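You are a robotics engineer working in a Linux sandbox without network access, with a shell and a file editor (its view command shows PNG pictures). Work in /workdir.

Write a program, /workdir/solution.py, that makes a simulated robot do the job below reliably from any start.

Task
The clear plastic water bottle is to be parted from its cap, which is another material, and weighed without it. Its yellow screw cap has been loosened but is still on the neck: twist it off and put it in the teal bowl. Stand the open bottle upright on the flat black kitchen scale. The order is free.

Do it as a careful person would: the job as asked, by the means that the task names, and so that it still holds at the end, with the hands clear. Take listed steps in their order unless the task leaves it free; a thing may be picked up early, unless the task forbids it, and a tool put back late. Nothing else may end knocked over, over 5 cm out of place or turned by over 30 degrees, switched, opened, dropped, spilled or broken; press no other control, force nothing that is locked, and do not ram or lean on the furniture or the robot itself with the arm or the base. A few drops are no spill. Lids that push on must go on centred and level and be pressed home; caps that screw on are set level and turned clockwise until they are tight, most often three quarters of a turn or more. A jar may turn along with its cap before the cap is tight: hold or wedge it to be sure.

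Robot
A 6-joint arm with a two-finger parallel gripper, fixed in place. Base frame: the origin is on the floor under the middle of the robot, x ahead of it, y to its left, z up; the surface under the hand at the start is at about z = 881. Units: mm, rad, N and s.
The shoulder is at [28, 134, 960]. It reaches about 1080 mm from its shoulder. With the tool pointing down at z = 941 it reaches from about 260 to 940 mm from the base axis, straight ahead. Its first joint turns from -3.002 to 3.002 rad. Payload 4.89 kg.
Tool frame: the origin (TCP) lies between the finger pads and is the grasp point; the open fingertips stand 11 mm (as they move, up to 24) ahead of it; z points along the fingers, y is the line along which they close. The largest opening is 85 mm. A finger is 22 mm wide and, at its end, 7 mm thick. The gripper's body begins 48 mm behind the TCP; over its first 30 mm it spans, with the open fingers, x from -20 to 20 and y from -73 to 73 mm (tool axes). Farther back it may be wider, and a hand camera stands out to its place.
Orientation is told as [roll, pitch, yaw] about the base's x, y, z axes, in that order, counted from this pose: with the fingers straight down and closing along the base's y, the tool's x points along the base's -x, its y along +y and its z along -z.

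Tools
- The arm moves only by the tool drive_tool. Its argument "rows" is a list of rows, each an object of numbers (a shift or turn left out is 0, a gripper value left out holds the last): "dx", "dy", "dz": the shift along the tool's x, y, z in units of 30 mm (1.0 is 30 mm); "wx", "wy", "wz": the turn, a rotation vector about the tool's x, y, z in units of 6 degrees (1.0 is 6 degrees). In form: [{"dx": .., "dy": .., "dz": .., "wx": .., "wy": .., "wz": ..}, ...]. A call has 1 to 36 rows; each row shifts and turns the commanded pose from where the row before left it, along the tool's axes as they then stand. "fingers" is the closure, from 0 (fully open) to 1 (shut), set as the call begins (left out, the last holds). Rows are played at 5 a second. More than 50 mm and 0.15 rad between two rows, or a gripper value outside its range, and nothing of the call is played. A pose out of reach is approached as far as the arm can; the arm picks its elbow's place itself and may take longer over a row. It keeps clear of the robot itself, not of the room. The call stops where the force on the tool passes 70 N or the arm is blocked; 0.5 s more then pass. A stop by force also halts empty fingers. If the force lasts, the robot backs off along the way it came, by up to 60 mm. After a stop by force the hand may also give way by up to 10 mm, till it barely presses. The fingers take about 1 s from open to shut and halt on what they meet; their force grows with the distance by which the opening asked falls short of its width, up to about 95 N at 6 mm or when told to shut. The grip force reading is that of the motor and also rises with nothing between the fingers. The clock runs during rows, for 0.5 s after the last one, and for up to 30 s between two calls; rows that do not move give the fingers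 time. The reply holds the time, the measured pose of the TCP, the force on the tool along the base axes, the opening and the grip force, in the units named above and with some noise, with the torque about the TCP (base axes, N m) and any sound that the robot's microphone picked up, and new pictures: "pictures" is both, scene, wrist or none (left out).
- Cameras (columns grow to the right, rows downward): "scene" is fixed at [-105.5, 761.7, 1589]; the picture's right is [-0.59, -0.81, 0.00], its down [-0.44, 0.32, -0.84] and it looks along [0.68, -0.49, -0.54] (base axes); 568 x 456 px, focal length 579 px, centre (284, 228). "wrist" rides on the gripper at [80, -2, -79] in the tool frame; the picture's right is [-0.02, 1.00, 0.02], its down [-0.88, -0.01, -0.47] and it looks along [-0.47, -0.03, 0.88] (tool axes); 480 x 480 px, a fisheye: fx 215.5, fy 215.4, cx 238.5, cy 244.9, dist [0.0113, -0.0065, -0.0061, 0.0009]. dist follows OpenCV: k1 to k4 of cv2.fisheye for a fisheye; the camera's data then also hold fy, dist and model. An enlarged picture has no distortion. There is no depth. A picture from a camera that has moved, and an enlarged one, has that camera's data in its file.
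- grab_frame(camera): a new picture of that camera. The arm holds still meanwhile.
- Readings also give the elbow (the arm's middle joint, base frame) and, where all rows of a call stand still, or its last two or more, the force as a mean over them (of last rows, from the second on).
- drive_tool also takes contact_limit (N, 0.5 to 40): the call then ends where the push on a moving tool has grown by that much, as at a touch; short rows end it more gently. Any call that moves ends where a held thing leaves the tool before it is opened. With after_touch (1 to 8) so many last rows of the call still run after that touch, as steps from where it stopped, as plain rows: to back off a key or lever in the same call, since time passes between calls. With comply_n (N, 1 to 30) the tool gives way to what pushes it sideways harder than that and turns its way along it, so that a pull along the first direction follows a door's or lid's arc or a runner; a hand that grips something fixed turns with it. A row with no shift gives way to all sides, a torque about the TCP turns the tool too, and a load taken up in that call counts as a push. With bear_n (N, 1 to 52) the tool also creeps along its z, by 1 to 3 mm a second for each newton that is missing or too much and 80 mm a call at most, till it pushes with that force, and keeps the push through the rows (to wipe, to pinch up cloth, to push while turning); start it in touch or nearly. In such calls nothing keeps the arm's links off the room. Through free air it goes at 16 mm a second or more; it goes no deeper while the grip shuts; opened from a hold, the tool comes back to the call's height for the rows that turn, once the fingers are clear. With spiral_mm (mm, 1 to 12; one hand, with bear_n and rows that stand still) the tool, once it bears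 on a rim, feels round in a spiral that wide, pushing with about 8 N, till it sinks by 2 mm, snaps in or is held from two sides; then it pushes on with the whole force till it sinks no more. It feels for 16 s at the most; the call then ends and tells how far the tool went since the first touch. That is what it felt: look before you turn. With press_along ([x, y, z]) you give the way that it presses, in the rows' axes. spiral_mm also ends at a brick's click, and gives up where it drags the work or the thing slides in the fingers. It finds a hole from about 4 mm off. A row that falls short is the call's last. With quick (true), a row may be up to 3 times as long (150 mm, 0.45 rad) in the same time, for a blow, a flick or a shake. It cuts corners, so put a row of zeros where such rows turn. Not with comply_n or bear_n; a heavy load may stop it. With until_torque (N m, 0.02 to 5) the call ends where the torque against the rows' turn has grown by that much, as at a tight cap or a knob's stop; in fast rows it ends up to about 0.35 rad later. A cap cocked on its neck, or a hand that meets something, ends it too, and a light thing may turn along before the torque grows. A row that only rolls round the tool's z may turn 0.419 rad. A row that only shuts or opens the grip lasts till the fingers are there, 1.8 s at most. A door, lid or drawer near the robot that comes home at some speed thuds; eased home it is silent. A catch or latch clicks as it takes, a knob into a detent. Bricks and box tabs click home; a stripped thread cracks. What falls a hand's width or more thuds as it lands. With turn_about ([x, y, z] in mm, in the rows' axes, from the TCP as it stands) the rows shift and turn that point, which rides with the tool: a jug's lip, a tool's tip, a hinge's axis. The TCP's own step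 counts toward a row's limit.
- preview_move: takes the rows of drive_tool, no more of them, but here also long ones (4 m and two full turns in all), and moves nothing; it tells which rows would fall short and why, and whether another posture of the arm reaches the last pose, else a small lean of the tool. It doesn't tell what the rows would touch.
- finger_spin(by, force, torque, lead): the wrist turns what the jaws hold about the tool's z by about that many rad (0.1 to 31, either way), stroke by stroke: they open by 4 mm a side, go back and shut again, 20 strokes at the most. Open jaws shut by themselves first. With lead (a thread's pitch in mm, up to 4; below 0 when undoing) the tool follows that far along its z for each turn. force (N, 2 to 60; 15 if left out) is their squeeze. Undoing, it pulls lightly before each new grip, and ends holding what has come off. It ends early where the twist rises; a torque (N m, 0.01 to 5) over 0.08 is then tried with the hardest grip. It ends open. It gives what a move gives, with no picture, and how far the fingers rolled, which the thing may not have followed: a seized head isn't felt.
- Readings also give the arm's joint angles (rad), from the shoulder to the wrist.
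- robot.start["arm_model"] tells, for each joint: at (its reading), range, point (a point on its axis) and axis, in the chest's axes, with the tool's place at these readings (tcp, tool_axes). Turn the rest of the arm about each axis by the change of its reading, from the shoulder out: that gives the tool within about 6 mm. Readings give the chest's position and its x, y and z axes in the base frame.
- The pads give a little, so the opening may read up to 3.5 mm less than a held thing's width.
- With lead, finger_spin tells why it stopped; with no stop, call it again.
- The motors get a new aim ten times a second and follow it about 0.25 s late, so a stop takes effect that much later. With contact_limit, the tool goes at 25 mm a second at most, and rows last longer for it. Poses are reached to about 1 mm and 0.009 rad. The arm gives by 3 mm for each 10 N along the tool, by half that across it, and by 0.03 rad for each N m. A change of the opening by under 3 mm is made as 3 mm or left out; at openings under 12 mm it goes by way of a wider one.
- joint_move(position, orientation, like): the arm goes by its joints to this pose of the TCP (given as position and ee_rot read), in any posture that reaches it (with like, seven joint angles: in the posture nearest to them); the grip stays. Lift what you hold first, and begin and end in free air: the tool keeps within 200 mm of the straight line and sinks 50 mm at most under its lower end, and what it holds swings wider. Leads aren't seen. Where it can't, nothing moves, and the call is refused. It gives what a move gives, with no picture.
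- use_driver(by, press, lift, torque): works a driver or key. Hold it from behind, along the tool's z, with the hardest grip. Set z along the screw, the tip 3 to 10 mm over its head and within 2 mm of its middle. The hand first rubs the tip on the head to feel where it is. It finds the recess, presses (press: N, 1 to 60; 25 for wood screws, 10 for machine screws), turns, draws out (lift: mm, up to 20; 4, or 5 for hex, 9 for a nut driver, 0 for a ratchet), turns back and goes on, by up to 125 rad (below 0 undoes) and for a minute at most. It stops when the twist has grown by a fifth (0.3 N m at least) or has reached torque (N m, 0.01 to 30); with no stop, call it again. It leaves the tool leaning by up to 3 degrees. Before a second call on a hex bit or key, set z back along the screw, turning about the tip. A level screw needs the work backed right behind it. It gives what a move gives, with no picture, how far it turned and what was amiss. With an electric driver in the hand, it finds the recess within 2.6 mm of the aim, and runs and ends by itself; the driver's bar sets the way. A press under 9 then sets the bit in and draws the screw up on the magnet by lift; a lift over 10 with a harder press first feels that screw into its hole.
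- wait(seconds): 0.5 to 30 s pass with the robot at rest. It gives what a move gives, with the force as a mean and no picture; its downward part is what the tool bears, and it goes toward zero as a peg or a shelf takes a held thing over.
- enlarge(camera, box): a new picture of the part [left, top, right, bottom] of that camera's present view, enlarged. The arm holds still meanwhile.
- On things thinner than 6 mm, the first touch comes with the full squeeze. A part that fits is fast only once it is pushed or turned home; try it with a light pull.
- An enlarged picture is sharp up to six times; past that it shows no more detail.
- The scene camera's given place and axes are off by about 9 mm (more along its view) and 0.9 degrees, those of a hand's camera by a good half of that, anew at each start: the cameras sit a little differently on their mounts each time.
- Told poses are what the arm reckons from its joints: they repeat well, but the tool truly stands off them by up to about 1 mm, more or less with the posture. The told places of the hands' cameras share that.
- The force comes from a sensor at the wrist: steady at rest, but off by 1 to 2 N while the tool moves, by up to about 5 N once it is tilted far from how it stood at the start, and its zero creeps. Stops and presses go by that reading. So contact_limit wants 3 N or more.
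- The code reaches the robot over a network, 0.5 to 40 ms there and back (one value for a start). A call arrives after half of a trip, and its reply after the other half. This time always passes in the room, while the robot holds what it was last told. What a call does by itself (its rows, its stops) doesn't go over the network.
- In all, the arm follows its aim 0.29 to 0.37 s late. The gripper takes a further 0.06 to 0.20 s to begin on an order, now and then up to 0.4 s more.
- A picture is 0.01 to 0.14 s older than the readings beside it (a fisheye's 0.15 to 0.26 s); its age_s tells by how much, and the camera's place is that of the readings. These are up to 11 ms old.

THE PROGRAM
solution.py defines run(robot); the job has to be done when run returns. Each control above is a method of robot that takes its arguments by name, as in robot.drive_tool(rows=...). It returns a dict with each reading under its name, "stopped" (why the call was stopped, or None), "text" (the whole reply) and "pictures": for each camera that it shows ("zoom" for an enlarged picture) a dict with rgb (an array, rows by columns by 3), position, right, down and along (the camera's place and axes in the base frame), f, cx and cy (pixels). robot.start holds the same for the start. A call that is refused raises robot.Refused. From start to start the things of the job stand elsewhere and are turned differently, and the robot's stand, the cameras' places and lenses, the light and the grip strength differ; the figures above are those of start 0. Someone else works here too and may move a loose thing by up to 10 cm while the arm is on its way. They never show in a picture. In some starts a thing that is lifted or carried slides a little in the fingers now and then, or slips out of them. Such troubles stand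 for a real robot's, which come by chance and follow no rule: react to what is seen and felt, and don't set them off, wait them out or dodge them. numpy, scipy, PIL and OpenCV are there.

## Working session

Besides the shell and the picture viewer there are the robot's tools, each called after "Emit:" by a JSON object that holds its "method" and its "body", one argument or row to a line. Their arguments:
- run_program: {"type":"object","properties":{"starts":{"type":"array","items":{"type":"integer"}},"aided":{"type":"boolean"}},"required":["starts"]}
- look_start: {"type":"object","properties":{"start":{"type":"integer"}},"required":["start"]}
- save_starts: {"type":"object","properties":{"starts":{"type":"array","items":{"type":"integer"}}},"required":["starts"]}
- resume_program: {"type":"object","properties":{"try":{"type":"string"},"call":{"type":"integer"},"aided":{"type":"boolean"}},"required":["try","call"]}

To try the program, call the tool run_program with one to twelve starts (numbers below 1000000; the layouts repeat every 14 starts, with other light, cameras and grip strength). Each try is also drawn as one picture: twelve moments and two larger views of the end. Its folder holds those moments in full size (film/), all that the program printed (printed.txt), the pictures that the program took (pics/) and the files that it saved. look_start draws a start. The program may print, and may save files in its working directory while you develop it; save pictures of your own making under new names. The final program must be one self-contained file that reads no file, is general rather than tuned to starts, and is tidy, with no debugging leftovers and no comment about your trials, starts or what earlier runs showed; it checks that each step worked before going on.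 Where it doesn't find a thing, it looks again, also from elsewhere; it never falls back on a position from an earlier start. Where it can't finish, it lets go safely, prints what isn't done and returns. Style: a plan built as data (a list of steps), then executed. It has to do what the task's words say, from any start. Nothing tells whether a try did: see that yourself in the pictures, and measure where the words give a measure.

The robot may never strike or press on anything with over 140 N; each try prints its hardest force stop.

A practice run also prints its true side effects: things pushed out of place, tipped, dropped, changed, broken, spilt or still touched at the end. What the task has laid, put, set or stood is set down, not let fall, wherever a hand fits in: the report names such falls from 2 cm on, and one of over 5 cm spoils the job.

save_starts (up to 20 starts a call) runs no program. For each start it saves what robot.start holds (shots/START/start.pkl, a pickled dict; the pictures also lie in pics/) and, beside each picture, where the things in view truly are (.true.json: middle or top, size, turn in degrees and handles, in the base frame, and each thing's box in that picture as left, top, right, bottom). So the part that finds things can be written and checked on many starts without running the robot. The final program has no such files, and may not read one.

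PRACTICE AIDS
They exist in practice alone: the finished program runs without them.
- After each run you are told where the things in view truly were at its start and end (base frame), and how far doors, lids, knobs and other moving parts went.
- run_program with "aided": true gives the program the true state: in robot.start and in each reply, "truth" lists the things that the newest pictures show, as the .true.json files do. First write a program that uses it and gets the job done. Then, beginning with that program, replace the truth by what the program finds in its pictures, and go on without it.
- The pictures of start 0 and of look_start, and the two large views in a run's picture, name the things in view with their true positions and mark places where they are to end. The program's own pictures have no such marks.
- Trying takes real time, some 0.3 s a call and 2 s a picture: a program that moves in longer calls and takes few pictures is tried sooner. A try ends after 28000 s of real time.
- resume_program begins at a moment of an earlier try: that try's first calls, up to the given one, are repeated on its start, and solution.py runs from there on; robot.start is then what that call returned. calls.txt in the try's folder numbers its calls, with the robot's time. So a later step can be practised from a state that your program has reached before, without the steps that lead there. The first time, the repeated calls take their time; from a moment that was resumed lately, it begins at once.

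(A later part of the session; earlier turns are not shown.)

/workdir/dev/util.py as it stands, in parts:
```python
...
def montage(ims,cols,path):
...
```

View /workdir/dev/o.png

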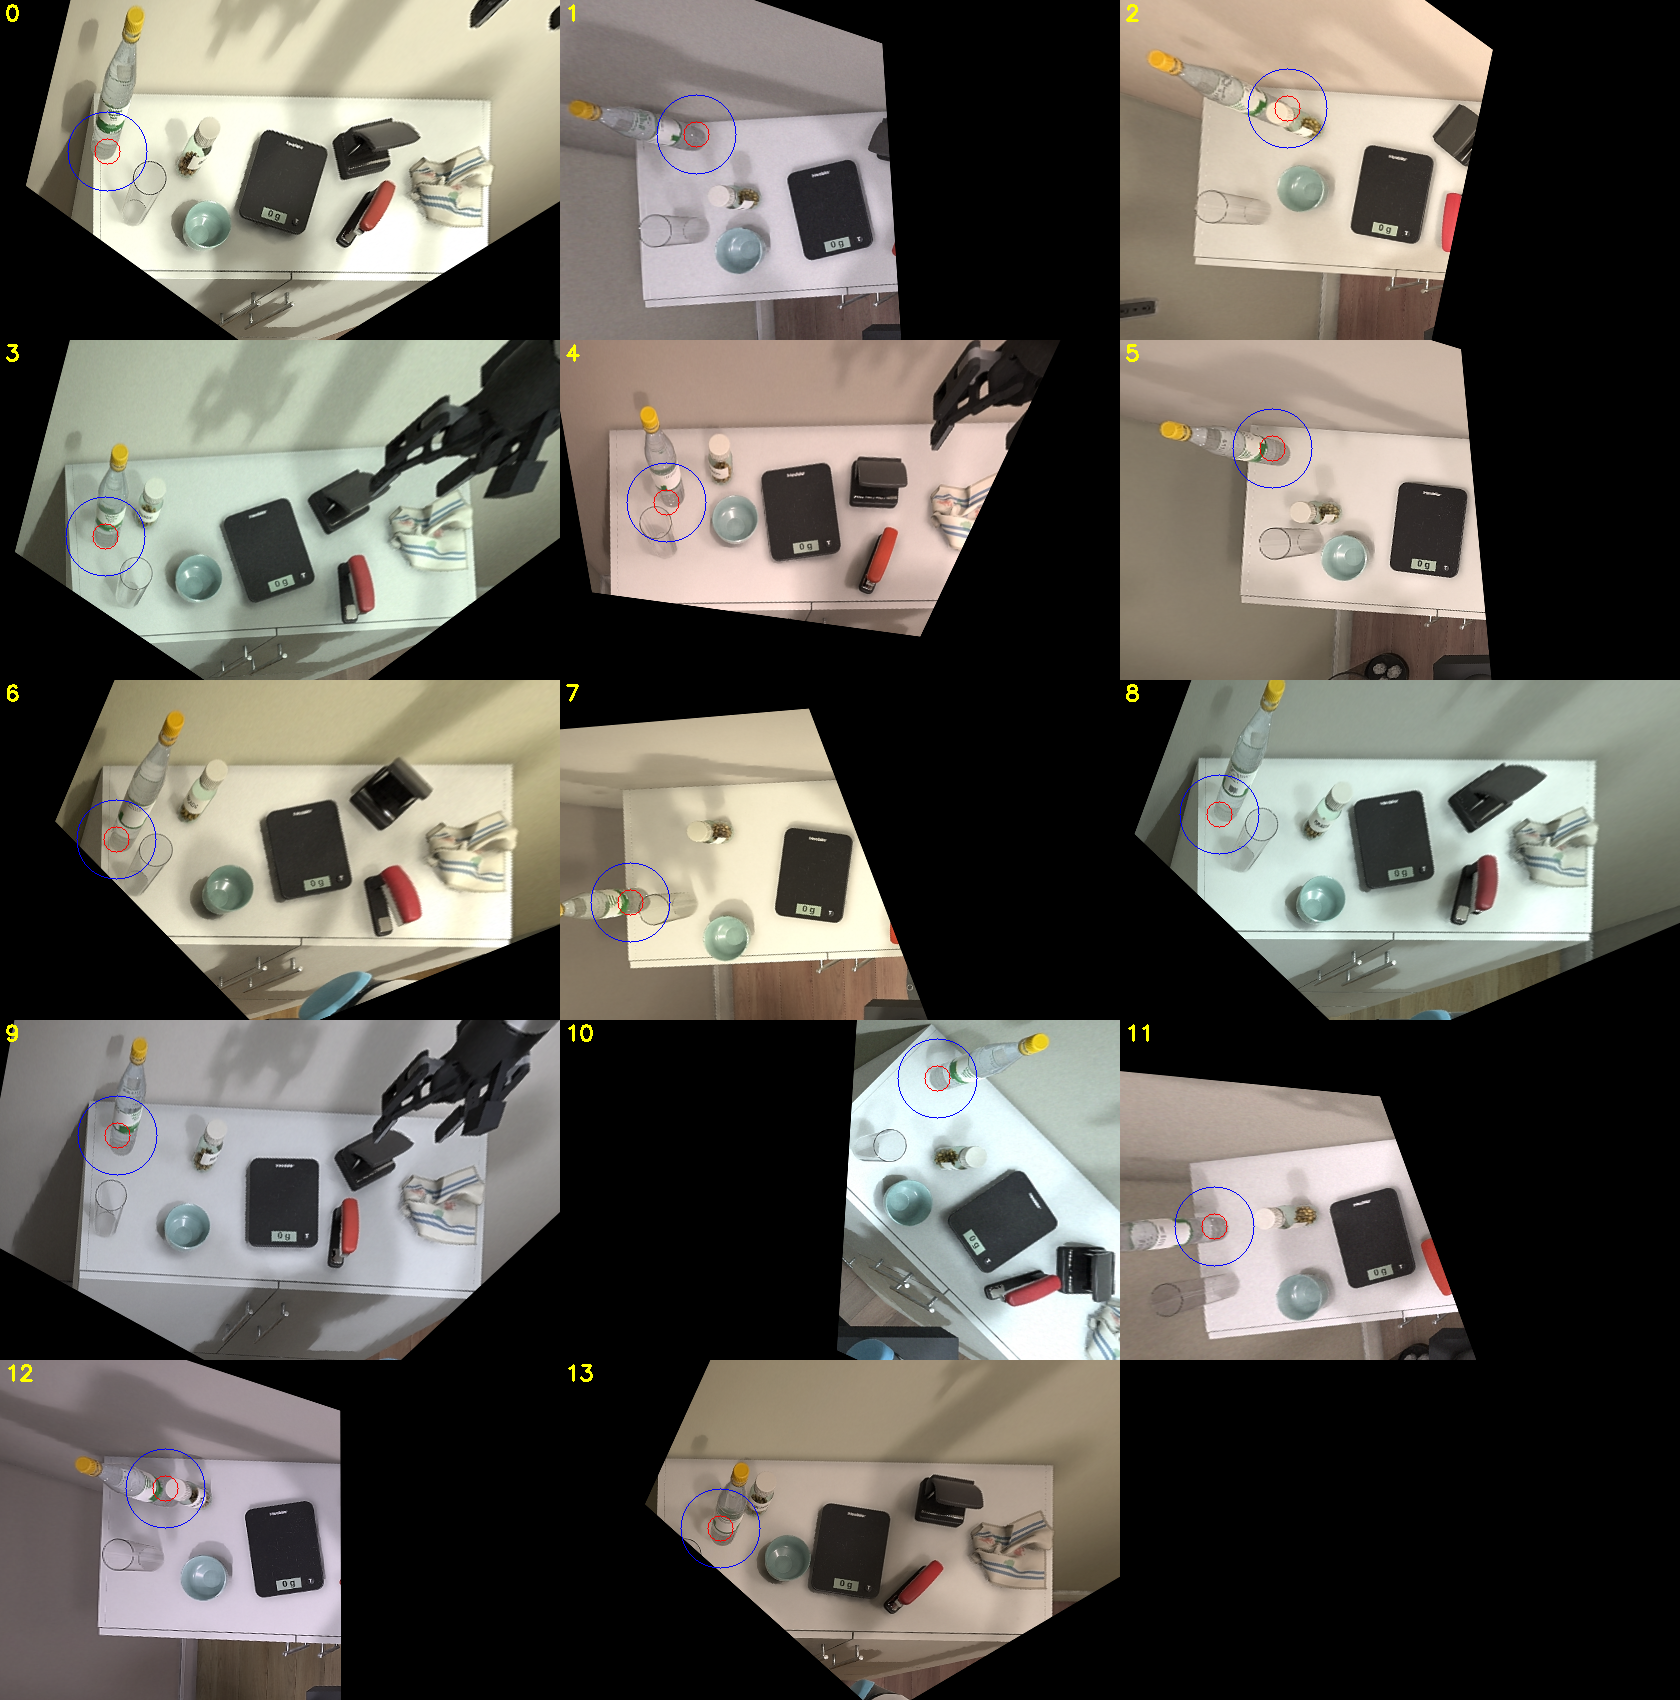

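```bash
cd /workdir; cat > dev/lib.py <<'E'
import numpy as np, cv2
from scipy.spatial.transform import Rotation as Rot
R0=np.diag([-1.,1.,-1.])
def rot_of(r): return Rot.from_euler('xyz',r['ee_rot']).as_matrix()@R0
def down(yaw): return Rot.from_euler('z',yaw).as_matrix()@R0
def project(pic,P):
    P=np.asarray(P,float); d=P-np.array(pic['position'])
    x=d@np.array(pic['right']);y=d@np.array(pic['down']);z=d@np.array(pic['along'])
    if pic.get('model')=='fisheye':
        r=np.hypot(x,y)+1e-9; th=np.arctan2(r,z); k=pic['dist']
        td=th*(1+k[0]*th**2+k[1]*th**4+k[2]*th**6+k[3]*th**8)
        return np.stack([pic['cx']+pic['f']*td*x/r,pic['cy']+pic['fy']*td*y/r],-1)
    return np.stack([pic['cx']+pic['f']*x/z,pic['cy']+pic['f']*y/z],-1)
class Arm:
    def __init__(s,robot):
        s.robot=robot; s.last=robot.start
    @property
    def p(s): return np.array(s.last['position'],float)
    @property
    def R(s): return rot_of(s.last)
    def rows(s,p,R,step=25,ang=0.12):
        p0,Ra=s.p,s.R
        rv=Rot.from_matrix(Ra.T@R).as_rotvec()
        n=int(max(1,np.ceil(np.linalg.norm(p-p0)/step),np.ceil(np.linalg.norm(rv)/ang)))
        out=[]
        for i in range(n):
            Ri=Ra@Rot.from_rotvec(rv*i/n).as_matrix()
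            d=Ri.T@(p-p0)/n/30; w=np.degrees(rv/n)/6
            out.append(dict(dx=d[0],dy=d[1],dz=d[2],wx=w[0],wy=w[1],wz=w[2]))
        return [{k:float(v) for k,v in r.items()} for r in out]
    def go(s,p,R=None,step=25,ang=0.12,**kw):
        R=s.R if R is None else R
        rows=s.rows(np.array(p,float),R,step,ang)
        for i in range(0,len(rows),36):
            s.last=s.robot.drive_tool(rows=rows[i:i+36],**kw)
            if s.last['stopped']: break
        print('go',np.round(p,1),'->',s.last['position'],s.last['ee_rot'],'F',s.last['contact_force'],'T',s.last['wrist_torque'],'w',s.last['width'],s.last['grip_force'],s.last['stopped'],'t',s.last['t'])
        return s.last
    def grip(s,width,n=6,**kw):
        s.last=s.robot.drive_tool(rows=[{'dx':0}]*n,fingers=float(np.clip(1-width/85,0,1)),**kw)
        print('grip',width,'->',s.last['position'],'F',s.last['contact_force'],'T',s.last['wrist_torque'],'w',s.last['width'],s.last['grip_force'],s.last['stopped'],'t',s.last['t'])
        return s.last
    def zoom(s,cam,P,half,pic=None):
        pic=pic or s.robot.grab_frame(camera=cam)['pictures'][cam]
        u,v=project(pic,P)
        return s.robot.enlarge(camera=cam,box=[int(u-half),int(v-half),int(u+half),int(v+half)])
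def truth(r,name):
    t=r['truth']; t=t['things'] if isinstance(t,dict) else t
    for x in t:
        if x['name']==name: return x
E
cat dev/lib.py > solution.py; cat >> solution.py <<'E'
def run(robot):
    a=Arm(robot)
    print(robot.start['truth'])
    c=np.array(truth(robot.start,'lid')['centre'])
    z=a.zoom('scene',c-[0,0,20],30); print({k:v for k,v in z['pictures']['zoom'].items() if k!='rgb'},z['pictures']['zoom']['rgb'].shape); print(z['text'])
    a.zoom('scene',a.p+[0,0,80],110)
    r=a.go(c+[-60,-60,120],down(0.6),pictures='both'); print(r['text'])
    z=a.zoom('wrist',c,40); print({k:v for k,v in z['pictures']['zoom'].items() if k!='rgb'},z['pictures']['zoom']['rgb'].shape)
    r=a.go(c+[0,0,60],down(0.0),pictures='both'); print(r['text'])
    a.zoom('wrist',c,40)
    a.zoom('scene',a.p+[0,0,80],110)
    r=a.go(c+[0,0,60],down(0.0))
    r=a.go(c+[0,0,60],down(0.0))
    for w in (60,45,40,30,20,85):
        a.grip(w)
    r=a.go(c+[-50,-300,120],down(0.0))
    a.grip(0)
    r=a.go(c+[100,-300,120],down(0.0),contact_limit=4)
    r=a.go(c+[200,-300,120],down(0.0),contact_limit=4,pictures='both'); print(r['text'])
    a.zoom('scene',a.p+[0,0,80],110)
    r=a.go(c+[-50,-300,120],down(0.0))
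E
```

```text
(no output)
```

Emit:
{"method": "run_program", "body": {
  "starts": [0],
  "aided": true
}}

```text
start 0: the program crashed; ended at 0 s after 4 calls; force stops 0; side effects: none; picture: runs/002_start0/film.png
truly, at the start (base frame, mm): lid middle [622.0, 581.0, 1094.0], turned -92.0 degrees; bead bowl middle [410.0, 343.0, 901.0], turned 119.0 degrees; water bottle middle [622.0, 581.0, 987.0], turned -92.0 degrees; kitchen scale pan top [551.0, 139.0, 899.0], turned -106.0 degrees; kitchen scale tare button middle [436.0, 115.0, 900.0], slid to -0.0 (shut 0.0, open 2.0); jar lid middle [578.0, 373.0, 965.0], turned -38.0 degrees; kitchen scale middle [534.0, 144.0, 890.0], turned -106.0 degrees; bead jar middle [578.0, 373.0, 925.0], turned -38.0 degrees
truly, at the end (base frame, mm): lid middle [622.0, 581.0, 1094.0], turned -92.0 degrees; bead bowl middle [410.0, 343.0, 901.0], turned 119.0 degrees; water bottle middle [622.0, 581.0, 987.0], turned -92.0 degrees; kitchen scale pan top [551.0, 139.0, 899.0], turned -106.0 degrees; kitchen scale tare button middle [436.0, 115.0, 900.0], slid to -0.0 (shut 0.0, open 2.0); jar lid middle [578.0, 373.0, 965.0], turned -38.0 degrees; kitchen scale middle [534.0, 144.0, 890.0], turned -106.0 degrees; bead jar middle [578.0, 373.0, 925.0], turned -38.0 degrees
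truly, parts that move: kitchen scale tare button slides from 0 (shut) to 2 (open) mm: -0 at the start, -0 to -0 on the way, -0 at the end
[{'name': 'lid', 'centre': [622.0, 581.0, 1094.0], 'size': [32.0, 32.0, 13.0], 'yaw': -92.0, 'tilt': 0, 'foot_top_z': [1087.0, 1100.0]}, {'name': 'bead bowl', 'centre': [410.0, 343.0, 901.0], 'size': [110.0, 107.0, 41.0], 'yaw': 119.0, 'tilt': 0, 'foot_top_z': [881.0, 922.0]}, {'name': 'water bottle', 'centre': [622.0, 581.0, 987.0], 'size': [64.0, 64.0, 213.0], 'yaw': -92.0, 'tilt': 0, 'foot_top_z': [881.0, 1094.0]}, {'name': 'kitchen scale pan', 'top': [551.0, 139.0, 899.0], 'size': [146.0, 140.0], 'yaw': -106.0}, {'name': 'kitchen scale tare button', 'centre': [436.0, 115.0, 900.0], 'handles': [[436.0, 115.0, 901.0]], 'moves': 'slides', 'axis': [0.0, 0.0, -1.0], 'now': -0.0, 'shut_open': [0.0, 2.0]}, {'name': 'jar lid', 'centre': [578.0, 373.0, 965.0], 'size': [47.0, 47.0, 15.0], 'yaw': -38.0, 'tilt': 0, 'foot_top_z': [957.0, 972.0]}, {'name': 'kitchen scale', 'centre': [534.0, 144.0, 890.0], 'size': [170.0, 220.0, 18.0], 'yaw': -106.0, 'tilt': 0, 'foot_top_z': [881.0, 899.0]}, {'name': 'bead jar', 'centre': [578.0, 373.0, 925.0], 'size': [56.0, 56.0, 88.0], 'yaw': -38.0, 'tilt': 0, 'foot_top_z': [881.0, 969.0]}]
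{'position': array([-105.5,  761.7, 1589. ]), 'right': array([-0.5867, -0.8098,  0.    ]), 'down': array([-0.4407,  0.3193, -0.8389]), 'along': array([ 0.6794, -0.4922, -0.5443]), 'f': 4398.6, 'cx': 1720.4, 'cy': -45.6, 'age_s': 0.024} (456, 568, 3)
7.60 times; it has an f, cx and cy of its own
Traceback (most recent call last):
  File "solution.py", line 56, in run
    a.zoom('scene',a.p+[0,0,80],110)
    ~~~~~~^^^^^^^^^^^^^^^^^^^^^^^^^^
  File "solution.py", line 46, in zoom
    return s.robot.enlarge(camera=cam,box=[int(u-half),int(v-half),int(u+half),int(v+half)])
           ~~~~~~~~~~~~~~~^^^^^^^^^^^^^^^^^^^^^^^^^^^^^^^^^^^^^^^^^^^^^^^^^^^^^^^^^^^^^^^^^^
Refused: -38 is not a number from 0 to 456
```

```bash
cd /workdir; python3 - <<'E'
import re
for f in ['dev/lib.py','solution.py']:
    s=open(f).read()
    s=s.replace("        return s.robot.enlarge(camera=cam,box=[int(u-half)","        H,W=pic['rgb'].shape[:2]; u=np.clip(u,half,W-half); v=np.clip(v,half,H-half)\n        return s.robot.enlarge(camera=cam,box=[int(u-half)")
    s=s.replace("    print(robot.start['truth'])\n","")
    open(f,'w').write(s)
E
```

```text
(no output)
```

Emit:
{"method": "run_program", "body": {
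  "starts": [0],
  "aided": true
}}

```text
start 0: the program ran to its end; ended at 37 s after 27 calls; force stops 0; side effects: none; picture: runs/003_start0/film.png
truly, at the start (base frame, mm): lid middle [622.0, 581.0, 1094.0], turned -92.0 degrees; bead bowl middle [410.0, 343.0, 901.0], turned 119.0 degrees; water bottle middle [622.0, 581.0, 987.0], turned -92.0 degrees; kitchen scale pan top [551.0, 139.0, 899.0], turned -106.0 degrees; kitchen scale tare button middle [436.0, 115.0, 900.0], slid to -0.0 (shut 0.0, open 2.0); jar lid middle [578.0, 373.0, 965.0], turned -38.0 degrees; kitchen scale middle [534.0, 144.0, 890.0], turned -106.0 degrees; bead jar middle [578.0, 373.0, 925.0], turned -38.0 degrees
truly, at the end (base frame, mm): lid middle [622.0, 581.0, 1094.0], turned -92.0 degrees; bead bowl middle [410.0, 343.0, 901.0], turned 119.0 degrees; water bottle middle [622.0, 581.0, 987.0], turned -92.0 degrees; kitchen scale pan top [551.0, 139.0, 899.0], turned -106.0 degrees; jar lid middle [578.0, 373.0, 965.0], turned -38.0 degrees; bead jar middle [578.0, 373.0, 925.0], turned -38.0 degrees; kitchen scale middle [534.0, 144.0, 890.0], turned -106.0 degrees; kitchen scale tare button middle [436.0, 115.0, 900.0], slid to -0.0 (shut 0.0, open 2.0); water glass middle [464.0, 504.0, 928.0], turned -6.0 degrees; hole punch lever middle [607.0, -59.0, 939.0], turned to -0.0 degrees (shut 0.0, open 16.0)
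truly, parts that move: kitchen scale tare button slides from 0 (shut) to 2 (open) mm: -0 at the start, -0 to -0 on the way, -0 at the end; hole punch lever turns from 0 (shut) to 16 (open) degrees: -0 at the start, -0 to -0 on the way, -0 at the end
)
joints allow a turn about the tool's z of: [2.443, -3.665]
chest position: [0.0, 0.0, 959.9]
chest axes: [[1.0, 0.0, 0.0], [0.0, 1.0, 0.0], [0.0, 0.0, 1.0]]
go [ 622.  581. 1154.] -> [618.6, 577.5, 1155.1] [0.007, -0.007, 0.019] F [0.5, 0.2, -0.3] T [-0.02, 0.05, 0.0] w 85.1 0.1 None t 6.7
go [ 622.  581. 1154.] -> [619.0, 578.0, 1153.6] [0.007, -0.007, 0.01] F [0.0, 0.0, -0.1] T [-0.01, 0.0, 0.0] w 85.1 0.1 None t 7.6
grip 60 -> [618.9, 578.0, 1153.6] F [-0.1, -0.1, 0.0] T [0.0, -0.02, 0.0] w 60.4 0.2 None t 10.1
grip 45 -> [618.9, 578.0, 1153.6] F [-0.2, 0.0, 0.1] T [-0.01, -0.05, 0.0] w 45.2 0.2 None t 12.1
grip 40 -> [618.9, 578.0, 1153.6] F [0.0, 0.1, 0.0] T [-0.02, -0.01, 0.0] w 40.3 0.1 None t 14.2
grip 30 -> [618.9, 578.0, 1153.6] F [0.1, -0.1, -0.3] T [0.0, 0.0, 0.0] w 30.4 0.1 None t 16.5
grip 20 -> [618.9, 578.0, 1153.6] F [-0.1, 0.0, -0.1] T [-0.01, -0.03, 0.0] w 20.5 0.5 None t 18.8
grip 85 -> [618.9, 578.0, 1153.6] F [0.0, -0.2, -0.2] T [0.02, -0.01, 0.0] w 85.1 0.0 None t 21.5
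go [ 572.  281. 1214.] -> [572.4, 281.5, 1215.3] [-0.004, -0.003, 0.002] F [0.0, 0.2, -0.5] T [-0.04, 0.0, 0.0] w 85.1 0.0 None t 24.8
grip 0 -> [572.4, 281.6, 1215.3] F [0.1, 0.5, -0.5] T [-0.09, 0.02, -0.01] w 0.0 66.9 None t 27.9
go [ 722.  281. 1214.] -> [707.4, 281.0, 1214.2] [0.0, -0.005, 0.002] F [0.0, 0.2, -0.1] T [-0.03, 0.0, -0.01] w 0.0 66.6 stopped in row 6: the force on the tool changed by as much as was asked; the commanded pose now lies on the row's line, as far along as the tool got t 34.2
go [ 822.  281. 1214.] -> [707.4, 281.0, 1214.2] [0.0, -0.004, 0.002] F [-2.9, -0.9, 0.8] T [0.11, -0.3, -0.01] w 0.0 66.3 stopped in row 1: the force on the tool changed by as much as was asked; the commanded pose now lies on the row's line, as far along as the tool got t 35.1
t: 35.1
position: [707.4, 281.0, 1214.2]
ee_rot: [0.0, -0.004, 0.002]
contact_force: [-2.9, -0.9, 0.8]
wrist_torque: [0.11, -0.3, -0.01]
width: 0.0
grip_force: 66.3
joint angles: [0.218, 0.555, 0.0, 0.665, 1.223, 1.571, 0.216]
elbow: [277.0, 55.0, 1321.1]
joints allow a turn about the tool's z of: [2.793, -3.142]
chest position: [0.0, 0.0, 959.9]
chest axes: [[1.0, 0.0, 0.0001], [0.0, 1.0, 0.0], [-0.0001, 0.0, 1.0]]
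stopped in row 1: the force on the tool changed by as much as was asked; the commanded pose now lies on the row's line, as far along as the tool got
go [ 572.  281. 1214.] -> [571.4, 281.2, 1214.2] [0.0, 0.001, 0.002] F [0.2, 0.4, -0.1] T [-0.04, 0.02, 0.0] w 0.0 66.7 None t 37.0
```

```bash
cd /workdir; cat runs/003_start0/printed.txt | head -40; ls runs/003_start0 runs/003_start0/pics runs/003_start0/film; cat runs/003_start0/calls.txt | cut -c1-200; cd dev; python3 -c "
from util import *
import glob
fs=sorted(glob.glob('../runs/003_start0/pics/*zoom*.png')); print(fs)
montage([np.array(Image.open(f).convert('RGB')) for f in fs],3,'o.png')"
```

```text
{'position': array([-105.5,  761.7, 1589. ]), 'right': array([-0.5867, -0.8098,  0.    ]), 'down': array([-0.4407,  0.3193, -0.8389]), 'along': array([ 0.6794, -0.4922, -0.5443]), 'f': 4398.6, 'cx': 1720.4, 'cy': -45.6, 'age_s': 0.034} (456, 568, 3)
7.60 times; it has an f, cx and cy of its own
go [ 562.  521. 1214.] -> [561.9, 521.1, 1213.3] [0.0, 0.004, 0.602] F [-0.1, 0.3, -0.4] T [-0.04, -0.02, 0.0] w 85.1 0.0 None t 3.8
t: 3.8
position: [561.9, 521.1, 1213.3]
ee_rot: [0.0, 0.004, 0.602]
contact_force: [-0.1, 0.3, -0.4]
wrist_torque: [-0.04, -0.02, 0.0]
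width: 85.1
grip_force: 0.0
joint angles: [0.618, 0.63, 0.0, 0.541, 1.168, 1.571, 0.016]
elbow: [260.1, 151.1, 1302.7]
joints allow a turn about the tool's z of: [2.967, -2.967]
chest position: [0.0, 0.0, 959.9]
chest axes: [[1.0, 0.0, 0.0], [0.0, 1.0, 0.0], [0.0, 0.0, 1.0]]
{'position': array([ 496.4,  472.7, 1292.1]), 'right': array([-0.5497,  0.835 , -0.0227]), 'down': array([0.7336, 0.4955, 0.465 ]), 'along': array([ 0.3997,  0.239 , -0.8849]), 'f': 1186.7, 'cx': 109.8, 'cy': -28.4, 'age_s': 0.219} (480, 480, 3)
go [ 622.  581. 1154.] -> [618.1, 576.9, 1156.2] [0.007, -0.007, 0.028] F [-0.1, 0.2, -0.7] T [-0.03, -0.04, 0.0] w 85.1 0.0 None t 5.7
t: 5.7
position: [618.1, 576.9, 1156.2]
ee_rot: [0.007, -0.007, 0.028]
contact_force: [-0.1, 0.2, -0.7]
wrist_torque: [-0.03, -0.04, 0.0]
width: 85.1
grip_force: 0.0
joint angles: [0.634, 0.958, 0.0, 0.098, 1.066, 1.569, 0.607]
elbow: [336.1, 212.1, 1204.2]
out of reach, approached as far as the arm can: row 6 (row 6: joint 3 at its end (1 is at the shoulder); short by 6.0 mm and 0.035 rad)
joints allow a turn about the tool's z of: [2.443, -3.665]
chest position: [0.0, 0.0, 959.9]
chest axes: [[1.0, 0.0, 0.0], [0.0, 1.0, 0.0], [0.0, 0.0, 1.0]]
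go [ 622.  581. 1154.] -> [618.6, 577.5, 1155.1] [0.007, -0.007, 0.019] F [0.5, 0.2, -0.3] T [-0.02, 0.05, 0.0] w 85.1 0.1 None t 6.7
go [ 622.  581. 1154.] -> [619.0, 578.0, 1153.6] [0.007, -0.007, 0.01] F [0.0, 0.0, -0.1] T [-0.01, 0.0, 0.0] w 85.1 0.1 None t 7.6
grip 60 -> [618.9, 578.0, 1153.6] F [-0.1, -0.1, 0.0] T [0.0, -0.02, 0.0] w 60.4 0.2 None t 10.1
grip 45 -> [618.9, 578.0, 1153.6] F [-0.2, 0.0, 0.1] T [-0.01, -0.05, 0.0] w 45.2 0.2 None t 12.1
grip 40 -> [618.9, 578.0, 1153.6] F [0.0, 0.1, 0.0] T [-0.02, -0.01, 0.0] w 40.3 0.1 None t 14.2
grip 30 -> [618.9, 578.0, 1153.6] F [0.1, -0.1, -0.3] T [0.0, 0.0, 0.0] w 30.4 0.1 None t 16.5
grip 20 -> [618.9, 578.0, 1153.6] F [-0.1, 0.0, -0.1] T [-0.01, -0.03, 0.0] w 20.5 0.5 None t 18.8
grip 85 -> [618.9, 578.0, 1153.6] F [0.0, -0.2, -0.2] T [0.02, -0.01, 0.0] w 85.1 0.0 None t 21.5
go [ 572.  281. 1214.] -> [572.4, 281.5, 1215.3] [-0.004, -0.003, 0.002] F [0.0, 0.2, -0.5] T [-0.04, 0.0, 0.0] w 85.1 0.0 None t 24.8
grip 0 -> [572.4, 281.6, 1215.3] F [0.1, 0.5, -0.5] T [-0.09, 0.02, -0.01] w 0.0 66.9 None t 27.9
runs/003_start0:
calls.txt
film
film.png
pics
printed.txt
solution.py

runs/003_start0/film:
00_0s.png
01_0s.png
02_0s.png
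03_4s.png
04_6s.png
05_6s.png
06_19s.png
07_25s.png
08_34s.png
09_35s.png
10_35s.png
11_37s.png

runs/003_start0/pics:
000_scene.json
000_scene.png
000_wrist.json
000_wrist.png
001_scene.json
001_scene.png
002_zoom.json
002_zoom.png
003_scene.json
003_scene.png
004_zoom.json
004_zoom.png
005_scene.json
005_scene.png
005_wrist.json
005_wrist.png
006_wrist.json
006_wrist.png
007_zoom.json
007_zoom.png
008_scene.json
008_scene.png
008_wrist.json
008_wrist.png
009_wrist.json
009_wrist.png
010_zoom.json
010_zoom.png
011_scene.json
011_scene.png
012_zoom.json
012_zoom.png
028_scene.json
028_scene.png
028_wrist.json
028_wrist.png
029_scene.json
029_scene.png
030_zoom.json
030_zoom.png
1 0.0 s grab_frame
2 0.1 s enlarge
3 0.1 s grab_frame
4 0.1 s enlarge
5 3.8 s drive_tool
6 3.8 s grab_frame
7 3.8 s enlarge
8 5.7 s drive_tool
9 5.7 s grab_frame
10 5.8 s enlarge
11 5.8 s grab_frame
12 5.8 s enlarge
13 6.7 s drive_tool
14 7.6 s drive_tool
15 10.1 s drive_tool
16 12.1 s drive_tool
17 14.2 s drive_tool
18 16.5 s drive_tool
19 18.8 s drive_tool
20 21.5 s drive_tool
21 24.8 s drive_tool
22 27.9 s drive_tool
23 34.2 s drive_tool
24 35.1 s drive_tool
25 35.1 s grab_frame
26 35.1 s enlarge
27 37.0 s drive_tool
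['../runs/003_start0/pics/002_zoom.png', '../runs/003_start0/pics/004_zoom.png', '../runs/003_start0/pics/007_zoom.png', '../runs/003_start0/pics/010_zoom.png', '../runs/003_start0/pics/012_zoom.png', '../runs/003_start0/pics/030_zoom.png']
```

View /workdir/dev/o.png

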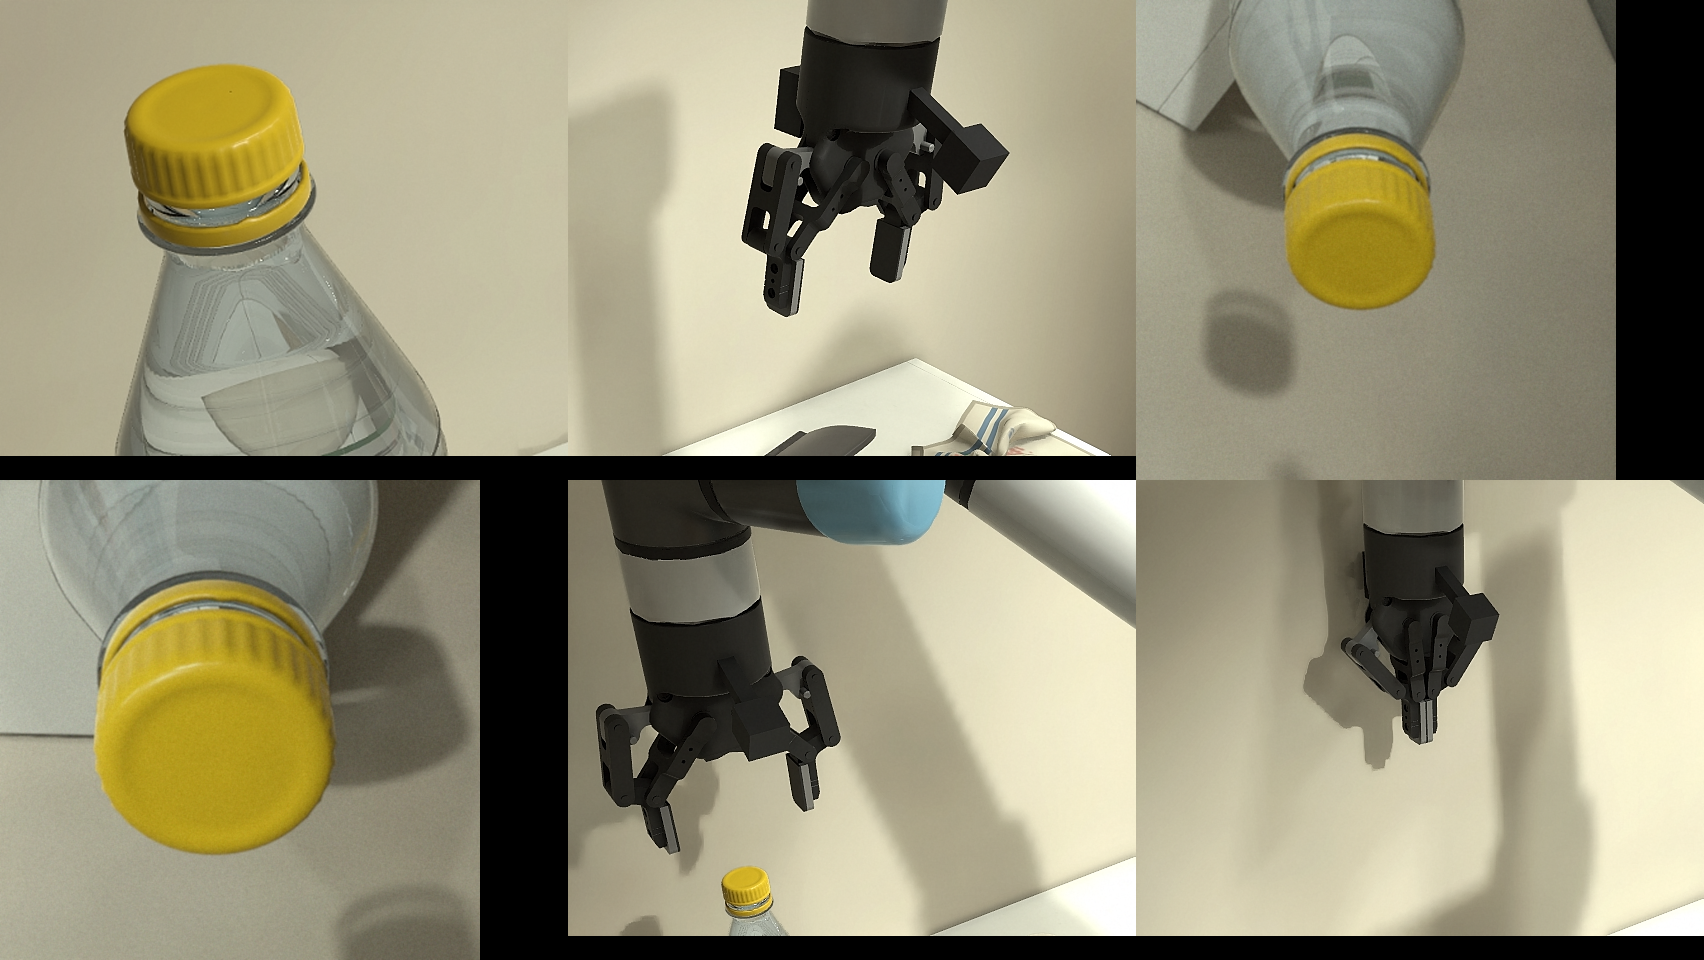

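View /workdir/runs/003_start0/film.png

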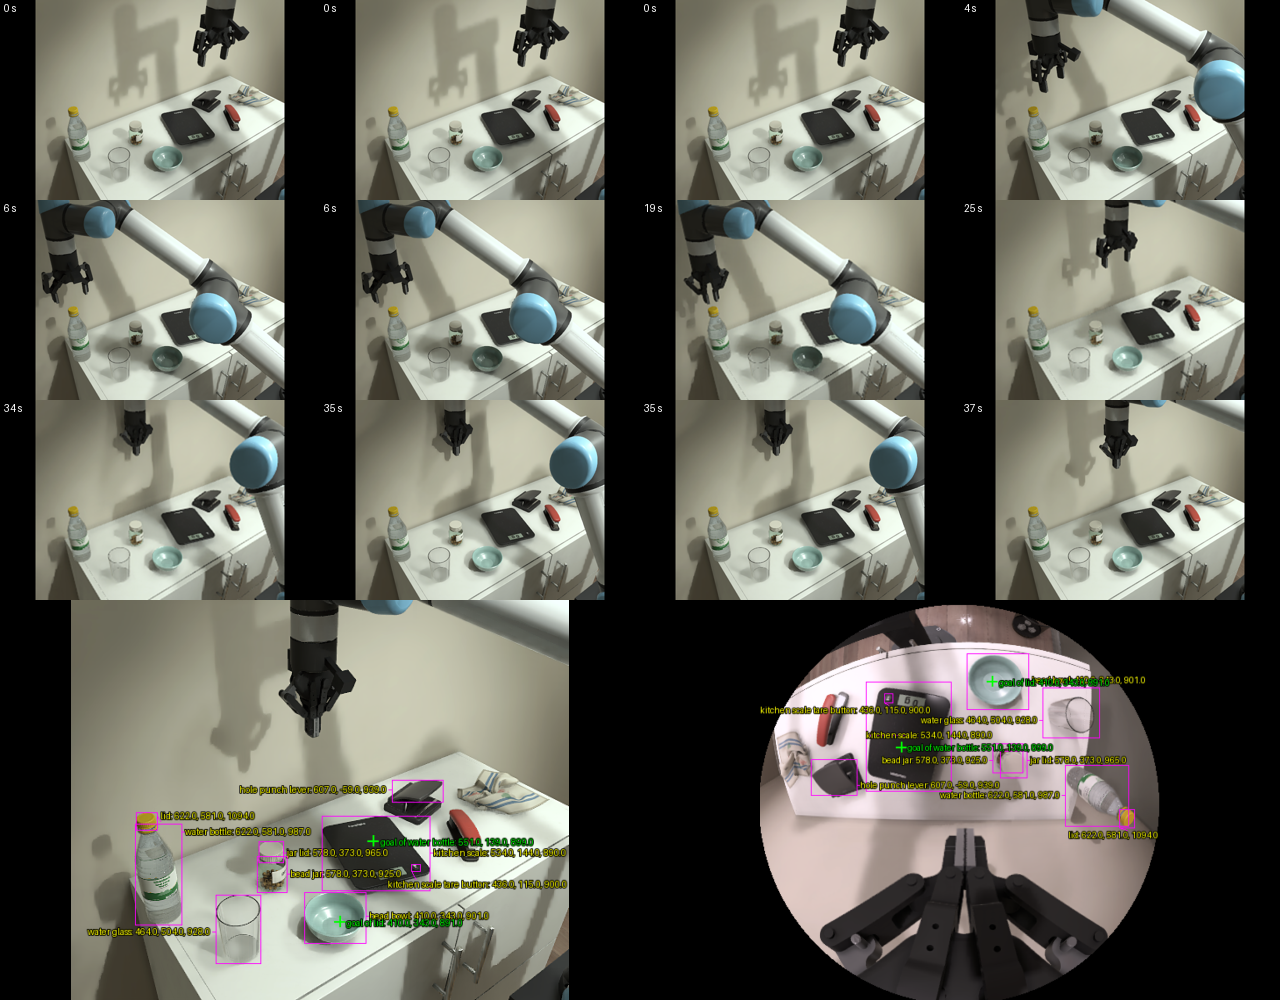

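```bash
cd /workdir; cat >> dev/lib.py <<'E'
def tilted(az,tilt):
    return Rot.from_euler('z',az).as_matrix()@Rot.from_euler('y',-tilt).as_matrix()@R0
def show(r,tag=''):
    print(tag,[(x['name'],x['centre'],x['yaw'],x['tilt']) for x in r['truth'] if x['name'] in('lid','water bottle')])
E
cat dev/lib.py > solution.py; cat >> solution.py <<'E'
def run(robot):
    a=Arm(robot)
    c=np.array(truth(robot.start,'lid')['centre'])
    pan=np.array(truth(robot.start,'kitchen scale pan')['top'])
    foot=truth(robot.start,'water bottle')['foot_top_z'][0]
    R=tilted(0.2,np.radians(45)); z=R[:,2]
    g=c+[0,0,-5]-4*z
    r=a.go(g-110*z,R,pictures='both',fingers=0.25); print(r['text'])
    a.zoom('wrist',c,40)
    r=a.go(g,R,step=12,pictures='both'); show(r)
    a.zoom('wrist',c-[0,0,10],50)
    for w in (36,33,30): a.grip(w,n=4)
    a.zoom('wrist',c-[0,0,10],50)
    r=a.go(g+[0,0,15],R,step=5,pictures='both'); show(r)
    print(robot.wait(seconds=1)['contact_force'])
    r=a.go(g+[0,0,125],R,step=15,pictures='both'); show(r)
    q=g-[c[0],c[1],foot]+pan
    r=a.go([q[0],q[1],g[2]+125],R,step=15,pictures='both'); show(r)
    r=a.go(q+[0,0,15],R,step=15,pictures='both'); show(r)
    r=a.go(q+[0,0,-10],R,step=2,contact_limit=4,pictures='both'); show(r)
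    print(robot.wait(seconds=1)['contact_force'])
    r=a.grip(64,pictures='both'); show(r)
    r=a.go(a.p-90*z,R,step=12,pictures='both'); show(r)
    c=np.array(truth(r,'lid')['centre'])
    r=a.go(c+[0,0,90],down(0.2),pictures='both'); show(r)
    r=a.go(c+[0,0,17.5],down(0.2),step=10,pictures='both'); show(r)
    a.zoom('wrist',c-[0,0,10],50)
    a.zoom('scene',c-[0,0,10],40)
    for i in range(4):
        r=robot.finger_spin(by=-3.0,lead=-2.7,force=15); print(r['text']); a.last=r
        r=robot.grab_frame(camera='scene'); show(r)
        a.zoom('wrist',c-[0,0,10],50)
        if a.last['grip_force']>3: break
    r=a.go(a.p+[0,0,30],step=5,pictures='both'); show(r)
E
```

```text
(no output)
```

Emit:
{"method": "run_program", "body": {
  "starts": [0],
  "aided": true
}}

```text
start 0: the program ran to its end; ended at 52 s after 31 calls; force stops 0; side effects: water bottle/cap is still touched; water bottle/cap was dropped, not set down; picture: runs/004_start0/film.png
truly, at the start (base frame, mm): lid middle [622.0, 581.0, 1094.0], turned -92.0 degrees; bead bowl middle [410.0, 343.0, 901.0], turned 119.0 degrees; water bottle middle [622.0, 581.0, 987.0], turned -92.0 degrees; kitchen scale pan top [551.0, 139.0, 899.0], turned -106.0 degrees; kitchen scale tare button middle [436.0, 115.0, 900.0], slid to -0.0 (shut 0.0, open 2.0); jar lid middle [578.0, 373.0, 965.0], turned -38.0 degrees; kitchen scale middle [534.0, 144.0, 890.0], turned -106.0 degrees; bead jar middle [578.0, 373.0, 925.0], turned -38.0 degrees
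truly, at the end (base frame, mm): lid middle [551.0, 141.0, 943.0], turned 50.0 degrees; bead bowl middle [410.0, 343.0, 901.0], turned 119.0 degrees; water bottle middle [625.0, 581.0, 987.0], turned -92.0 degrees; kitchen scale pan top [551.0, 139.0, 899.0], turned -106.0 degrees; kitchen scale middle [534.0, 144.0, 890.0], turned -106.0 degrees; kitchen scale tare button middle [436.0, 115.0, 900.0], slid to -0.0 (shut 0.0, open 2.0); hole punch lever middle [607.0, -59.0, 939.0], turned to -0.0 degrees (shut 0.0, open 16.0); hole punch middle [617.0, -57.0, 900.0], turned -76.0 degrees; stapler arm middle [457.0, -56.0, 922.0], turned to -0.0 degrees (shut 0.0, open 9.0); stapler middle [456.0, -56.0, 897.0], turned -33.0 degrees; jar lid middle [578.0, 373.0, 965.0], turned -38.0 degrees; bead jar middle [578.0, 373.0, 925.0], turned -38.0 degrees; water glass middle [464.0, 504.0, 928.0], turned -6.0 degrees; cleaning rag middle [535.0, -272.0, 893.0], its own corners [[524.0, -252.0, 883.0], [580.0, -193.0, 910.0], [645.0, -362.0, 883.0], [444.0, -378.0, 884.0]], 47% lying open; left supply cupboard door middle [316.0, 352.0, 681.0], turned to 0.0 degrees (shut 0.0, open 108.0)
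truly, parts that move: kitchen scale tare button slides from 0 (shut) to 2 (open) mm: -0 at the start, -0 to -0 on the way, -0 at the end; hole punch lever turns from 0 (shut) to 16 (open) degrees: -0 at the start, -0 to -0 on the way, -0 at the end; stapler arm turns from 0 (shut) to 9 (open) degrees: -0 at the start, -0 to -0 on the way, -0 at the end; left supply cupboard door turns from 0 (shut) to 108 (open) degrees: 0 at the start, 0 to 0 on the way, 0 at the end; right supply cupboard door turns from 0 (shut) to 108 (open) degrees: 0 at the start, 0 to 0 on the way, 0 at the end
3, 0.01] w 30.8 2.3 None t 16.9
 [('lid', [622.0, 583.0, 1217.0], -92.0, 1), ('water bottle', [625.0, 581.0, 987.0], -92.0, 0)]
go [ 548.2  138.4 1216.8] -> [548.2, 138.9, 1217.6] [0.002, -0.786, 0.197] F [1.0, 0.2, -1.3] T [-0.08, 0.01, -0.01] w 30.8 2.5 None t 23.6
 [('lid', [552.0, 141.0, 1219.0], -92.0, 0), ('water bottle', [625.0, 581.0, 987.0], -92.0, 0)]
go [ 548.2  138.4 1124.8] -> [548.3, 137.9, 1125.3] [0.002, -0.786, 0.197] F [1.0, -0.4, -0.8] T [-0.04, 0.04, 0.04] w 30.8 2.5 None t 25.7
 [('lid', [552.0, 140.0, 1126.0], -92.0, 0), ('water bottle', [625.0, 581.0, 987.0], -92.0, 0)]
go [ 548.2  138.4 1099.8] -> [548.2, 138.0, 1099.0] [-0.007, -0.779, 0.211] F [1.4, -0.1, -1.4] T [-0.05, 0.04, 0.03] w 30.8 2.3 None t 29.1
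 [('lid', [552.0, 140.0, 1100.0], -92.0, 1), ('water bottle', [625.0, 581.0, 987.0], -92.0, 0)]
[1.4, -0.1, -1.1]
grip 64 -> [548.2, 138.0, 1099.0] F [1.4, -0.2, -1.0] T [-0.04, 0.06, 0.04] w 64.2 0.0 None t 33.1
 [('lid', [551.0, 140.0, 905.0], -90.0, 0), ('water bottle', [625.0, 581.0, 987.0], -92.0, 0)]
go [ 485.8  125.4 1162.6] -> [486.1, 125.1, 1162.1] [0.004, -0.789, 0.201] F [1.1, -0.5, -1.1] T [-0.01, 0.03, 0.05] w 64.2 0.1 None t 35.4
 [('lid', [551.0, 140.0, 905.0], -90.0, 0), ('water bottle', [625.0, 581.0, 987.0], -92.0, 0)]
go [551. 140. 995.] -> [550.6, 139.3, 995.0] [-0.003, 0.002, 0.199] F [0.2, 0.2, 0.0] T [-0.03, 0.02, 0.0] w 64.2 0.4 None t 37.7
 [('lid', [551.0, 140.0, 905.0], -90.0, 0), ('water bottle', [625.0, 581.0, 987.0], -92.0, 0)]
go [551.  140.  922.5] -> [551.4, 139.9, 922.2] [-0.002, 0.0, 0.199] F [0.5, 0.3, 0.6] T [-0.05, 0.06, 0.0] w 65.0 0.5 None t 40.0
 [('lid', [551.0, 140.0, 905.0], -90.0, 0), ('water bottle', [625.0, 581.0, 987.0], -92.0, 0)]
t: 49.8
position: [551.1, 140.3, 928.7]
ee_rot: [-0.002, 0.0, 2.641]
contact_force: [0.3, 0.1, -0.4]
wrist_torque: [-0.02, 0.03, -0.01]
width: 31.2
grip_force: 95.2
joint angles: [0.012, 0.145, 0.0, 1.99, 2.136, 1.569, -2.628]
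elbow: [122.1, 8.0, 1381.1]
chest position: [0.0, 0.0, 959.9]
chest axes: [[1.0, 0.0, 0.0], [0.0, 1.0, 0.0], [0.0, 0.0, 1.0]]
fingers rolled: -2.443
strokes: 2
stopped: it has come off its thread and is still held
 [('lid', [551.0, 141.0, 911.0], 50.0, 0), ('water bottle', [625.0, 581.0, 987.0], -92.0, 0)]
go [551.1 140.3 958.7] -> [551.1, 140.3, 958.6] [-0.002, 0.0, 2.641] F [-0.2, 0.7, -0.1] T [-0.1, -0.05, -0.02] w 31.2 93.8 None t 51.8
 [('lid', [551.0, 141.0, 943.0], 50.0, 0), ('water bottle', [625.0, 581.0, 987.0], -92.0, 0)]
```

```bash
cd /workdir; cat runs/004_start0/printed.txt | head -30; cd dev; python3 -c "
from util import *
import glob
fs=sorted(glob.glob('../runs/004_start0/pics/*zoom*.png'))[:3]+sorted(glob.glob('../runs/004_start0/pics/*wrist*.png'))[4:9:2]; print(fs)
montage([np.array(Image.open(f).convert('RGB')) for f in fs],3,'o.png')"
```

```text
go [ 543.   565.  1169.6] -> [543.0, 565.5, 1168.7] [-0.004, -0.78, 0.197] F [0.8, 0.3, -0.8] T [-0.12, 0.01, -0.02] w 64.2 0.0 None t 4.1
t: 4.1
position: [543.0, 565.5, 1168.7]
ee_rot: [-0.004, -0.78, 0.197]
contact_force: [0.8, 0.3, -0.8]
wrist_torque: [-0.12, 0.01, -0.02]
width: 64.2
grip_force: 0.0
joint angles: [0.817, 0.344, 0.0, 1.438, 2.457, 1.995, 0.469]
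elbow: [153.1, 109.1, 1359.7]
joints allow a turn about the tool's z of: [2.443, -3.491]
chest position: [0.0, 0.0, 959.9]
chest axes: [[1.0, 0.0, 0.0], [0.0, 1.0, 0.0], [0.0, 0.0, 1.0]]
go [ 619.2  580.4 1091.8] -> [619.3, 580.0, 1092.7] [0.005, -0.787, 0.201] F [1.0, 0.0, -1.0] T [-0.07, 0.03, 0.01] w 64.2 0.0 None t 6.9
 [('lid', [622.0, 581.0, 1094.0], -92.0, 0), ('water bottle', [622.0, 581.0, 987.0], -92.0, 0)]
grip 36 -> [619.3, 579.9, 1092.6] F [0.9, -0.2, -0.8] T [-0.06, 0.05, 0.03] w 36.5 0.0 None t 8.8
grip 33 -> [619.3, 580.0, 1092.6] F [1.0, 0.0, -0.7] T [-0.08, 0.05, 0.01] w 33.1 0.0 None t 10.3
grip 30 -> [619.3, 579.8, 1092.7] F [1.2, -0.8, -0.6] T [-0.05, 0.03, 0.03] w 30.8 2.1 None t 11.8
go [ 619.2  580.4 1106.8] -> [619.0, 580.5, 1107.3] [0.005, -0.787, 0.201] F [1.6, -0.6, -1.2] T [-0.05, 0.01, 0.04] w 30.8 2.2 None t 13.1
 [('lid', [622.0, 583.0, 1108.0], -92.0, 0), ('water bottle', [625.0, 581.0, 987.0], -92.0, 0)]
[1.4, -0.8, -0.7]
go [ 619.2  580.4 1216.8] -> [618.7, 581.0, 1215.8] [-0.005, -0.791, 0.199] F [1.5, -0.1, -1.4] T [-0.06, 0.03, 0.01] w 30.8 2.3 None t 16.9
 [('lid', [622.0, 583.0, 1217.0], -92.0, 1), ('water bottle', [625.0, 581.0, 987.0], -92.0, 0)]
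go [ 548.2  138.4 1216.8] -> [548.2, 138.9, 1217.6] [0.002, -0.786, 0.197] F [1.0, 0.2, -1.3] T [-0.08, 0.01, -0.01] w 30.8 2.5 None t 23.6
 [('lid', [552.0, 141.0, 1219.0], -92.0, 0), ('water bottle', [625.0, 581.0, 987.0], -92.0, 0)]
go [ 548.2  138.4 1124.8] -> [548.3, 137.9, 1125.3] [0.002, -0.786, 0.197] F [1.0, -0.4, -0.8] T [-0.04, 0.04, 0.04] w 30.8 2.5 None t 25.7
 [('lid', [552.0, 140.0, 1126.0], -92.0, 0), ('water bottle', [625.0, 581.0, 987.0], -92.0, 0)]
go [ 548.2  138.4 1099.8] -> [548.2, 138.0, 1099.0] [-0.007, -0.779, 0.211] F [1.4, -0.1, -1.4] T [-0.05, 0.04, 0.03] w 30.8 2.3 None t 29.1
 [('lid', [552.0, 140.0, 1100.0], -92.0, 1), ('water bottle', [625.0, 581.0, 987.0], -92.0, 0)]
[1.4, -0.1, -1.1]
['../runs/004_start0/pics/003_zoom.png', '../runs/004_start0/pics/006_zoom.png', '../runs/004_start0/pics/011_zoom.png', '../runs/004_start0/pics/005_wrist.png', '../runs/004_start0/pics/012_wrist.png', '../runs/004_start0/pics/015_wrist.png']
```

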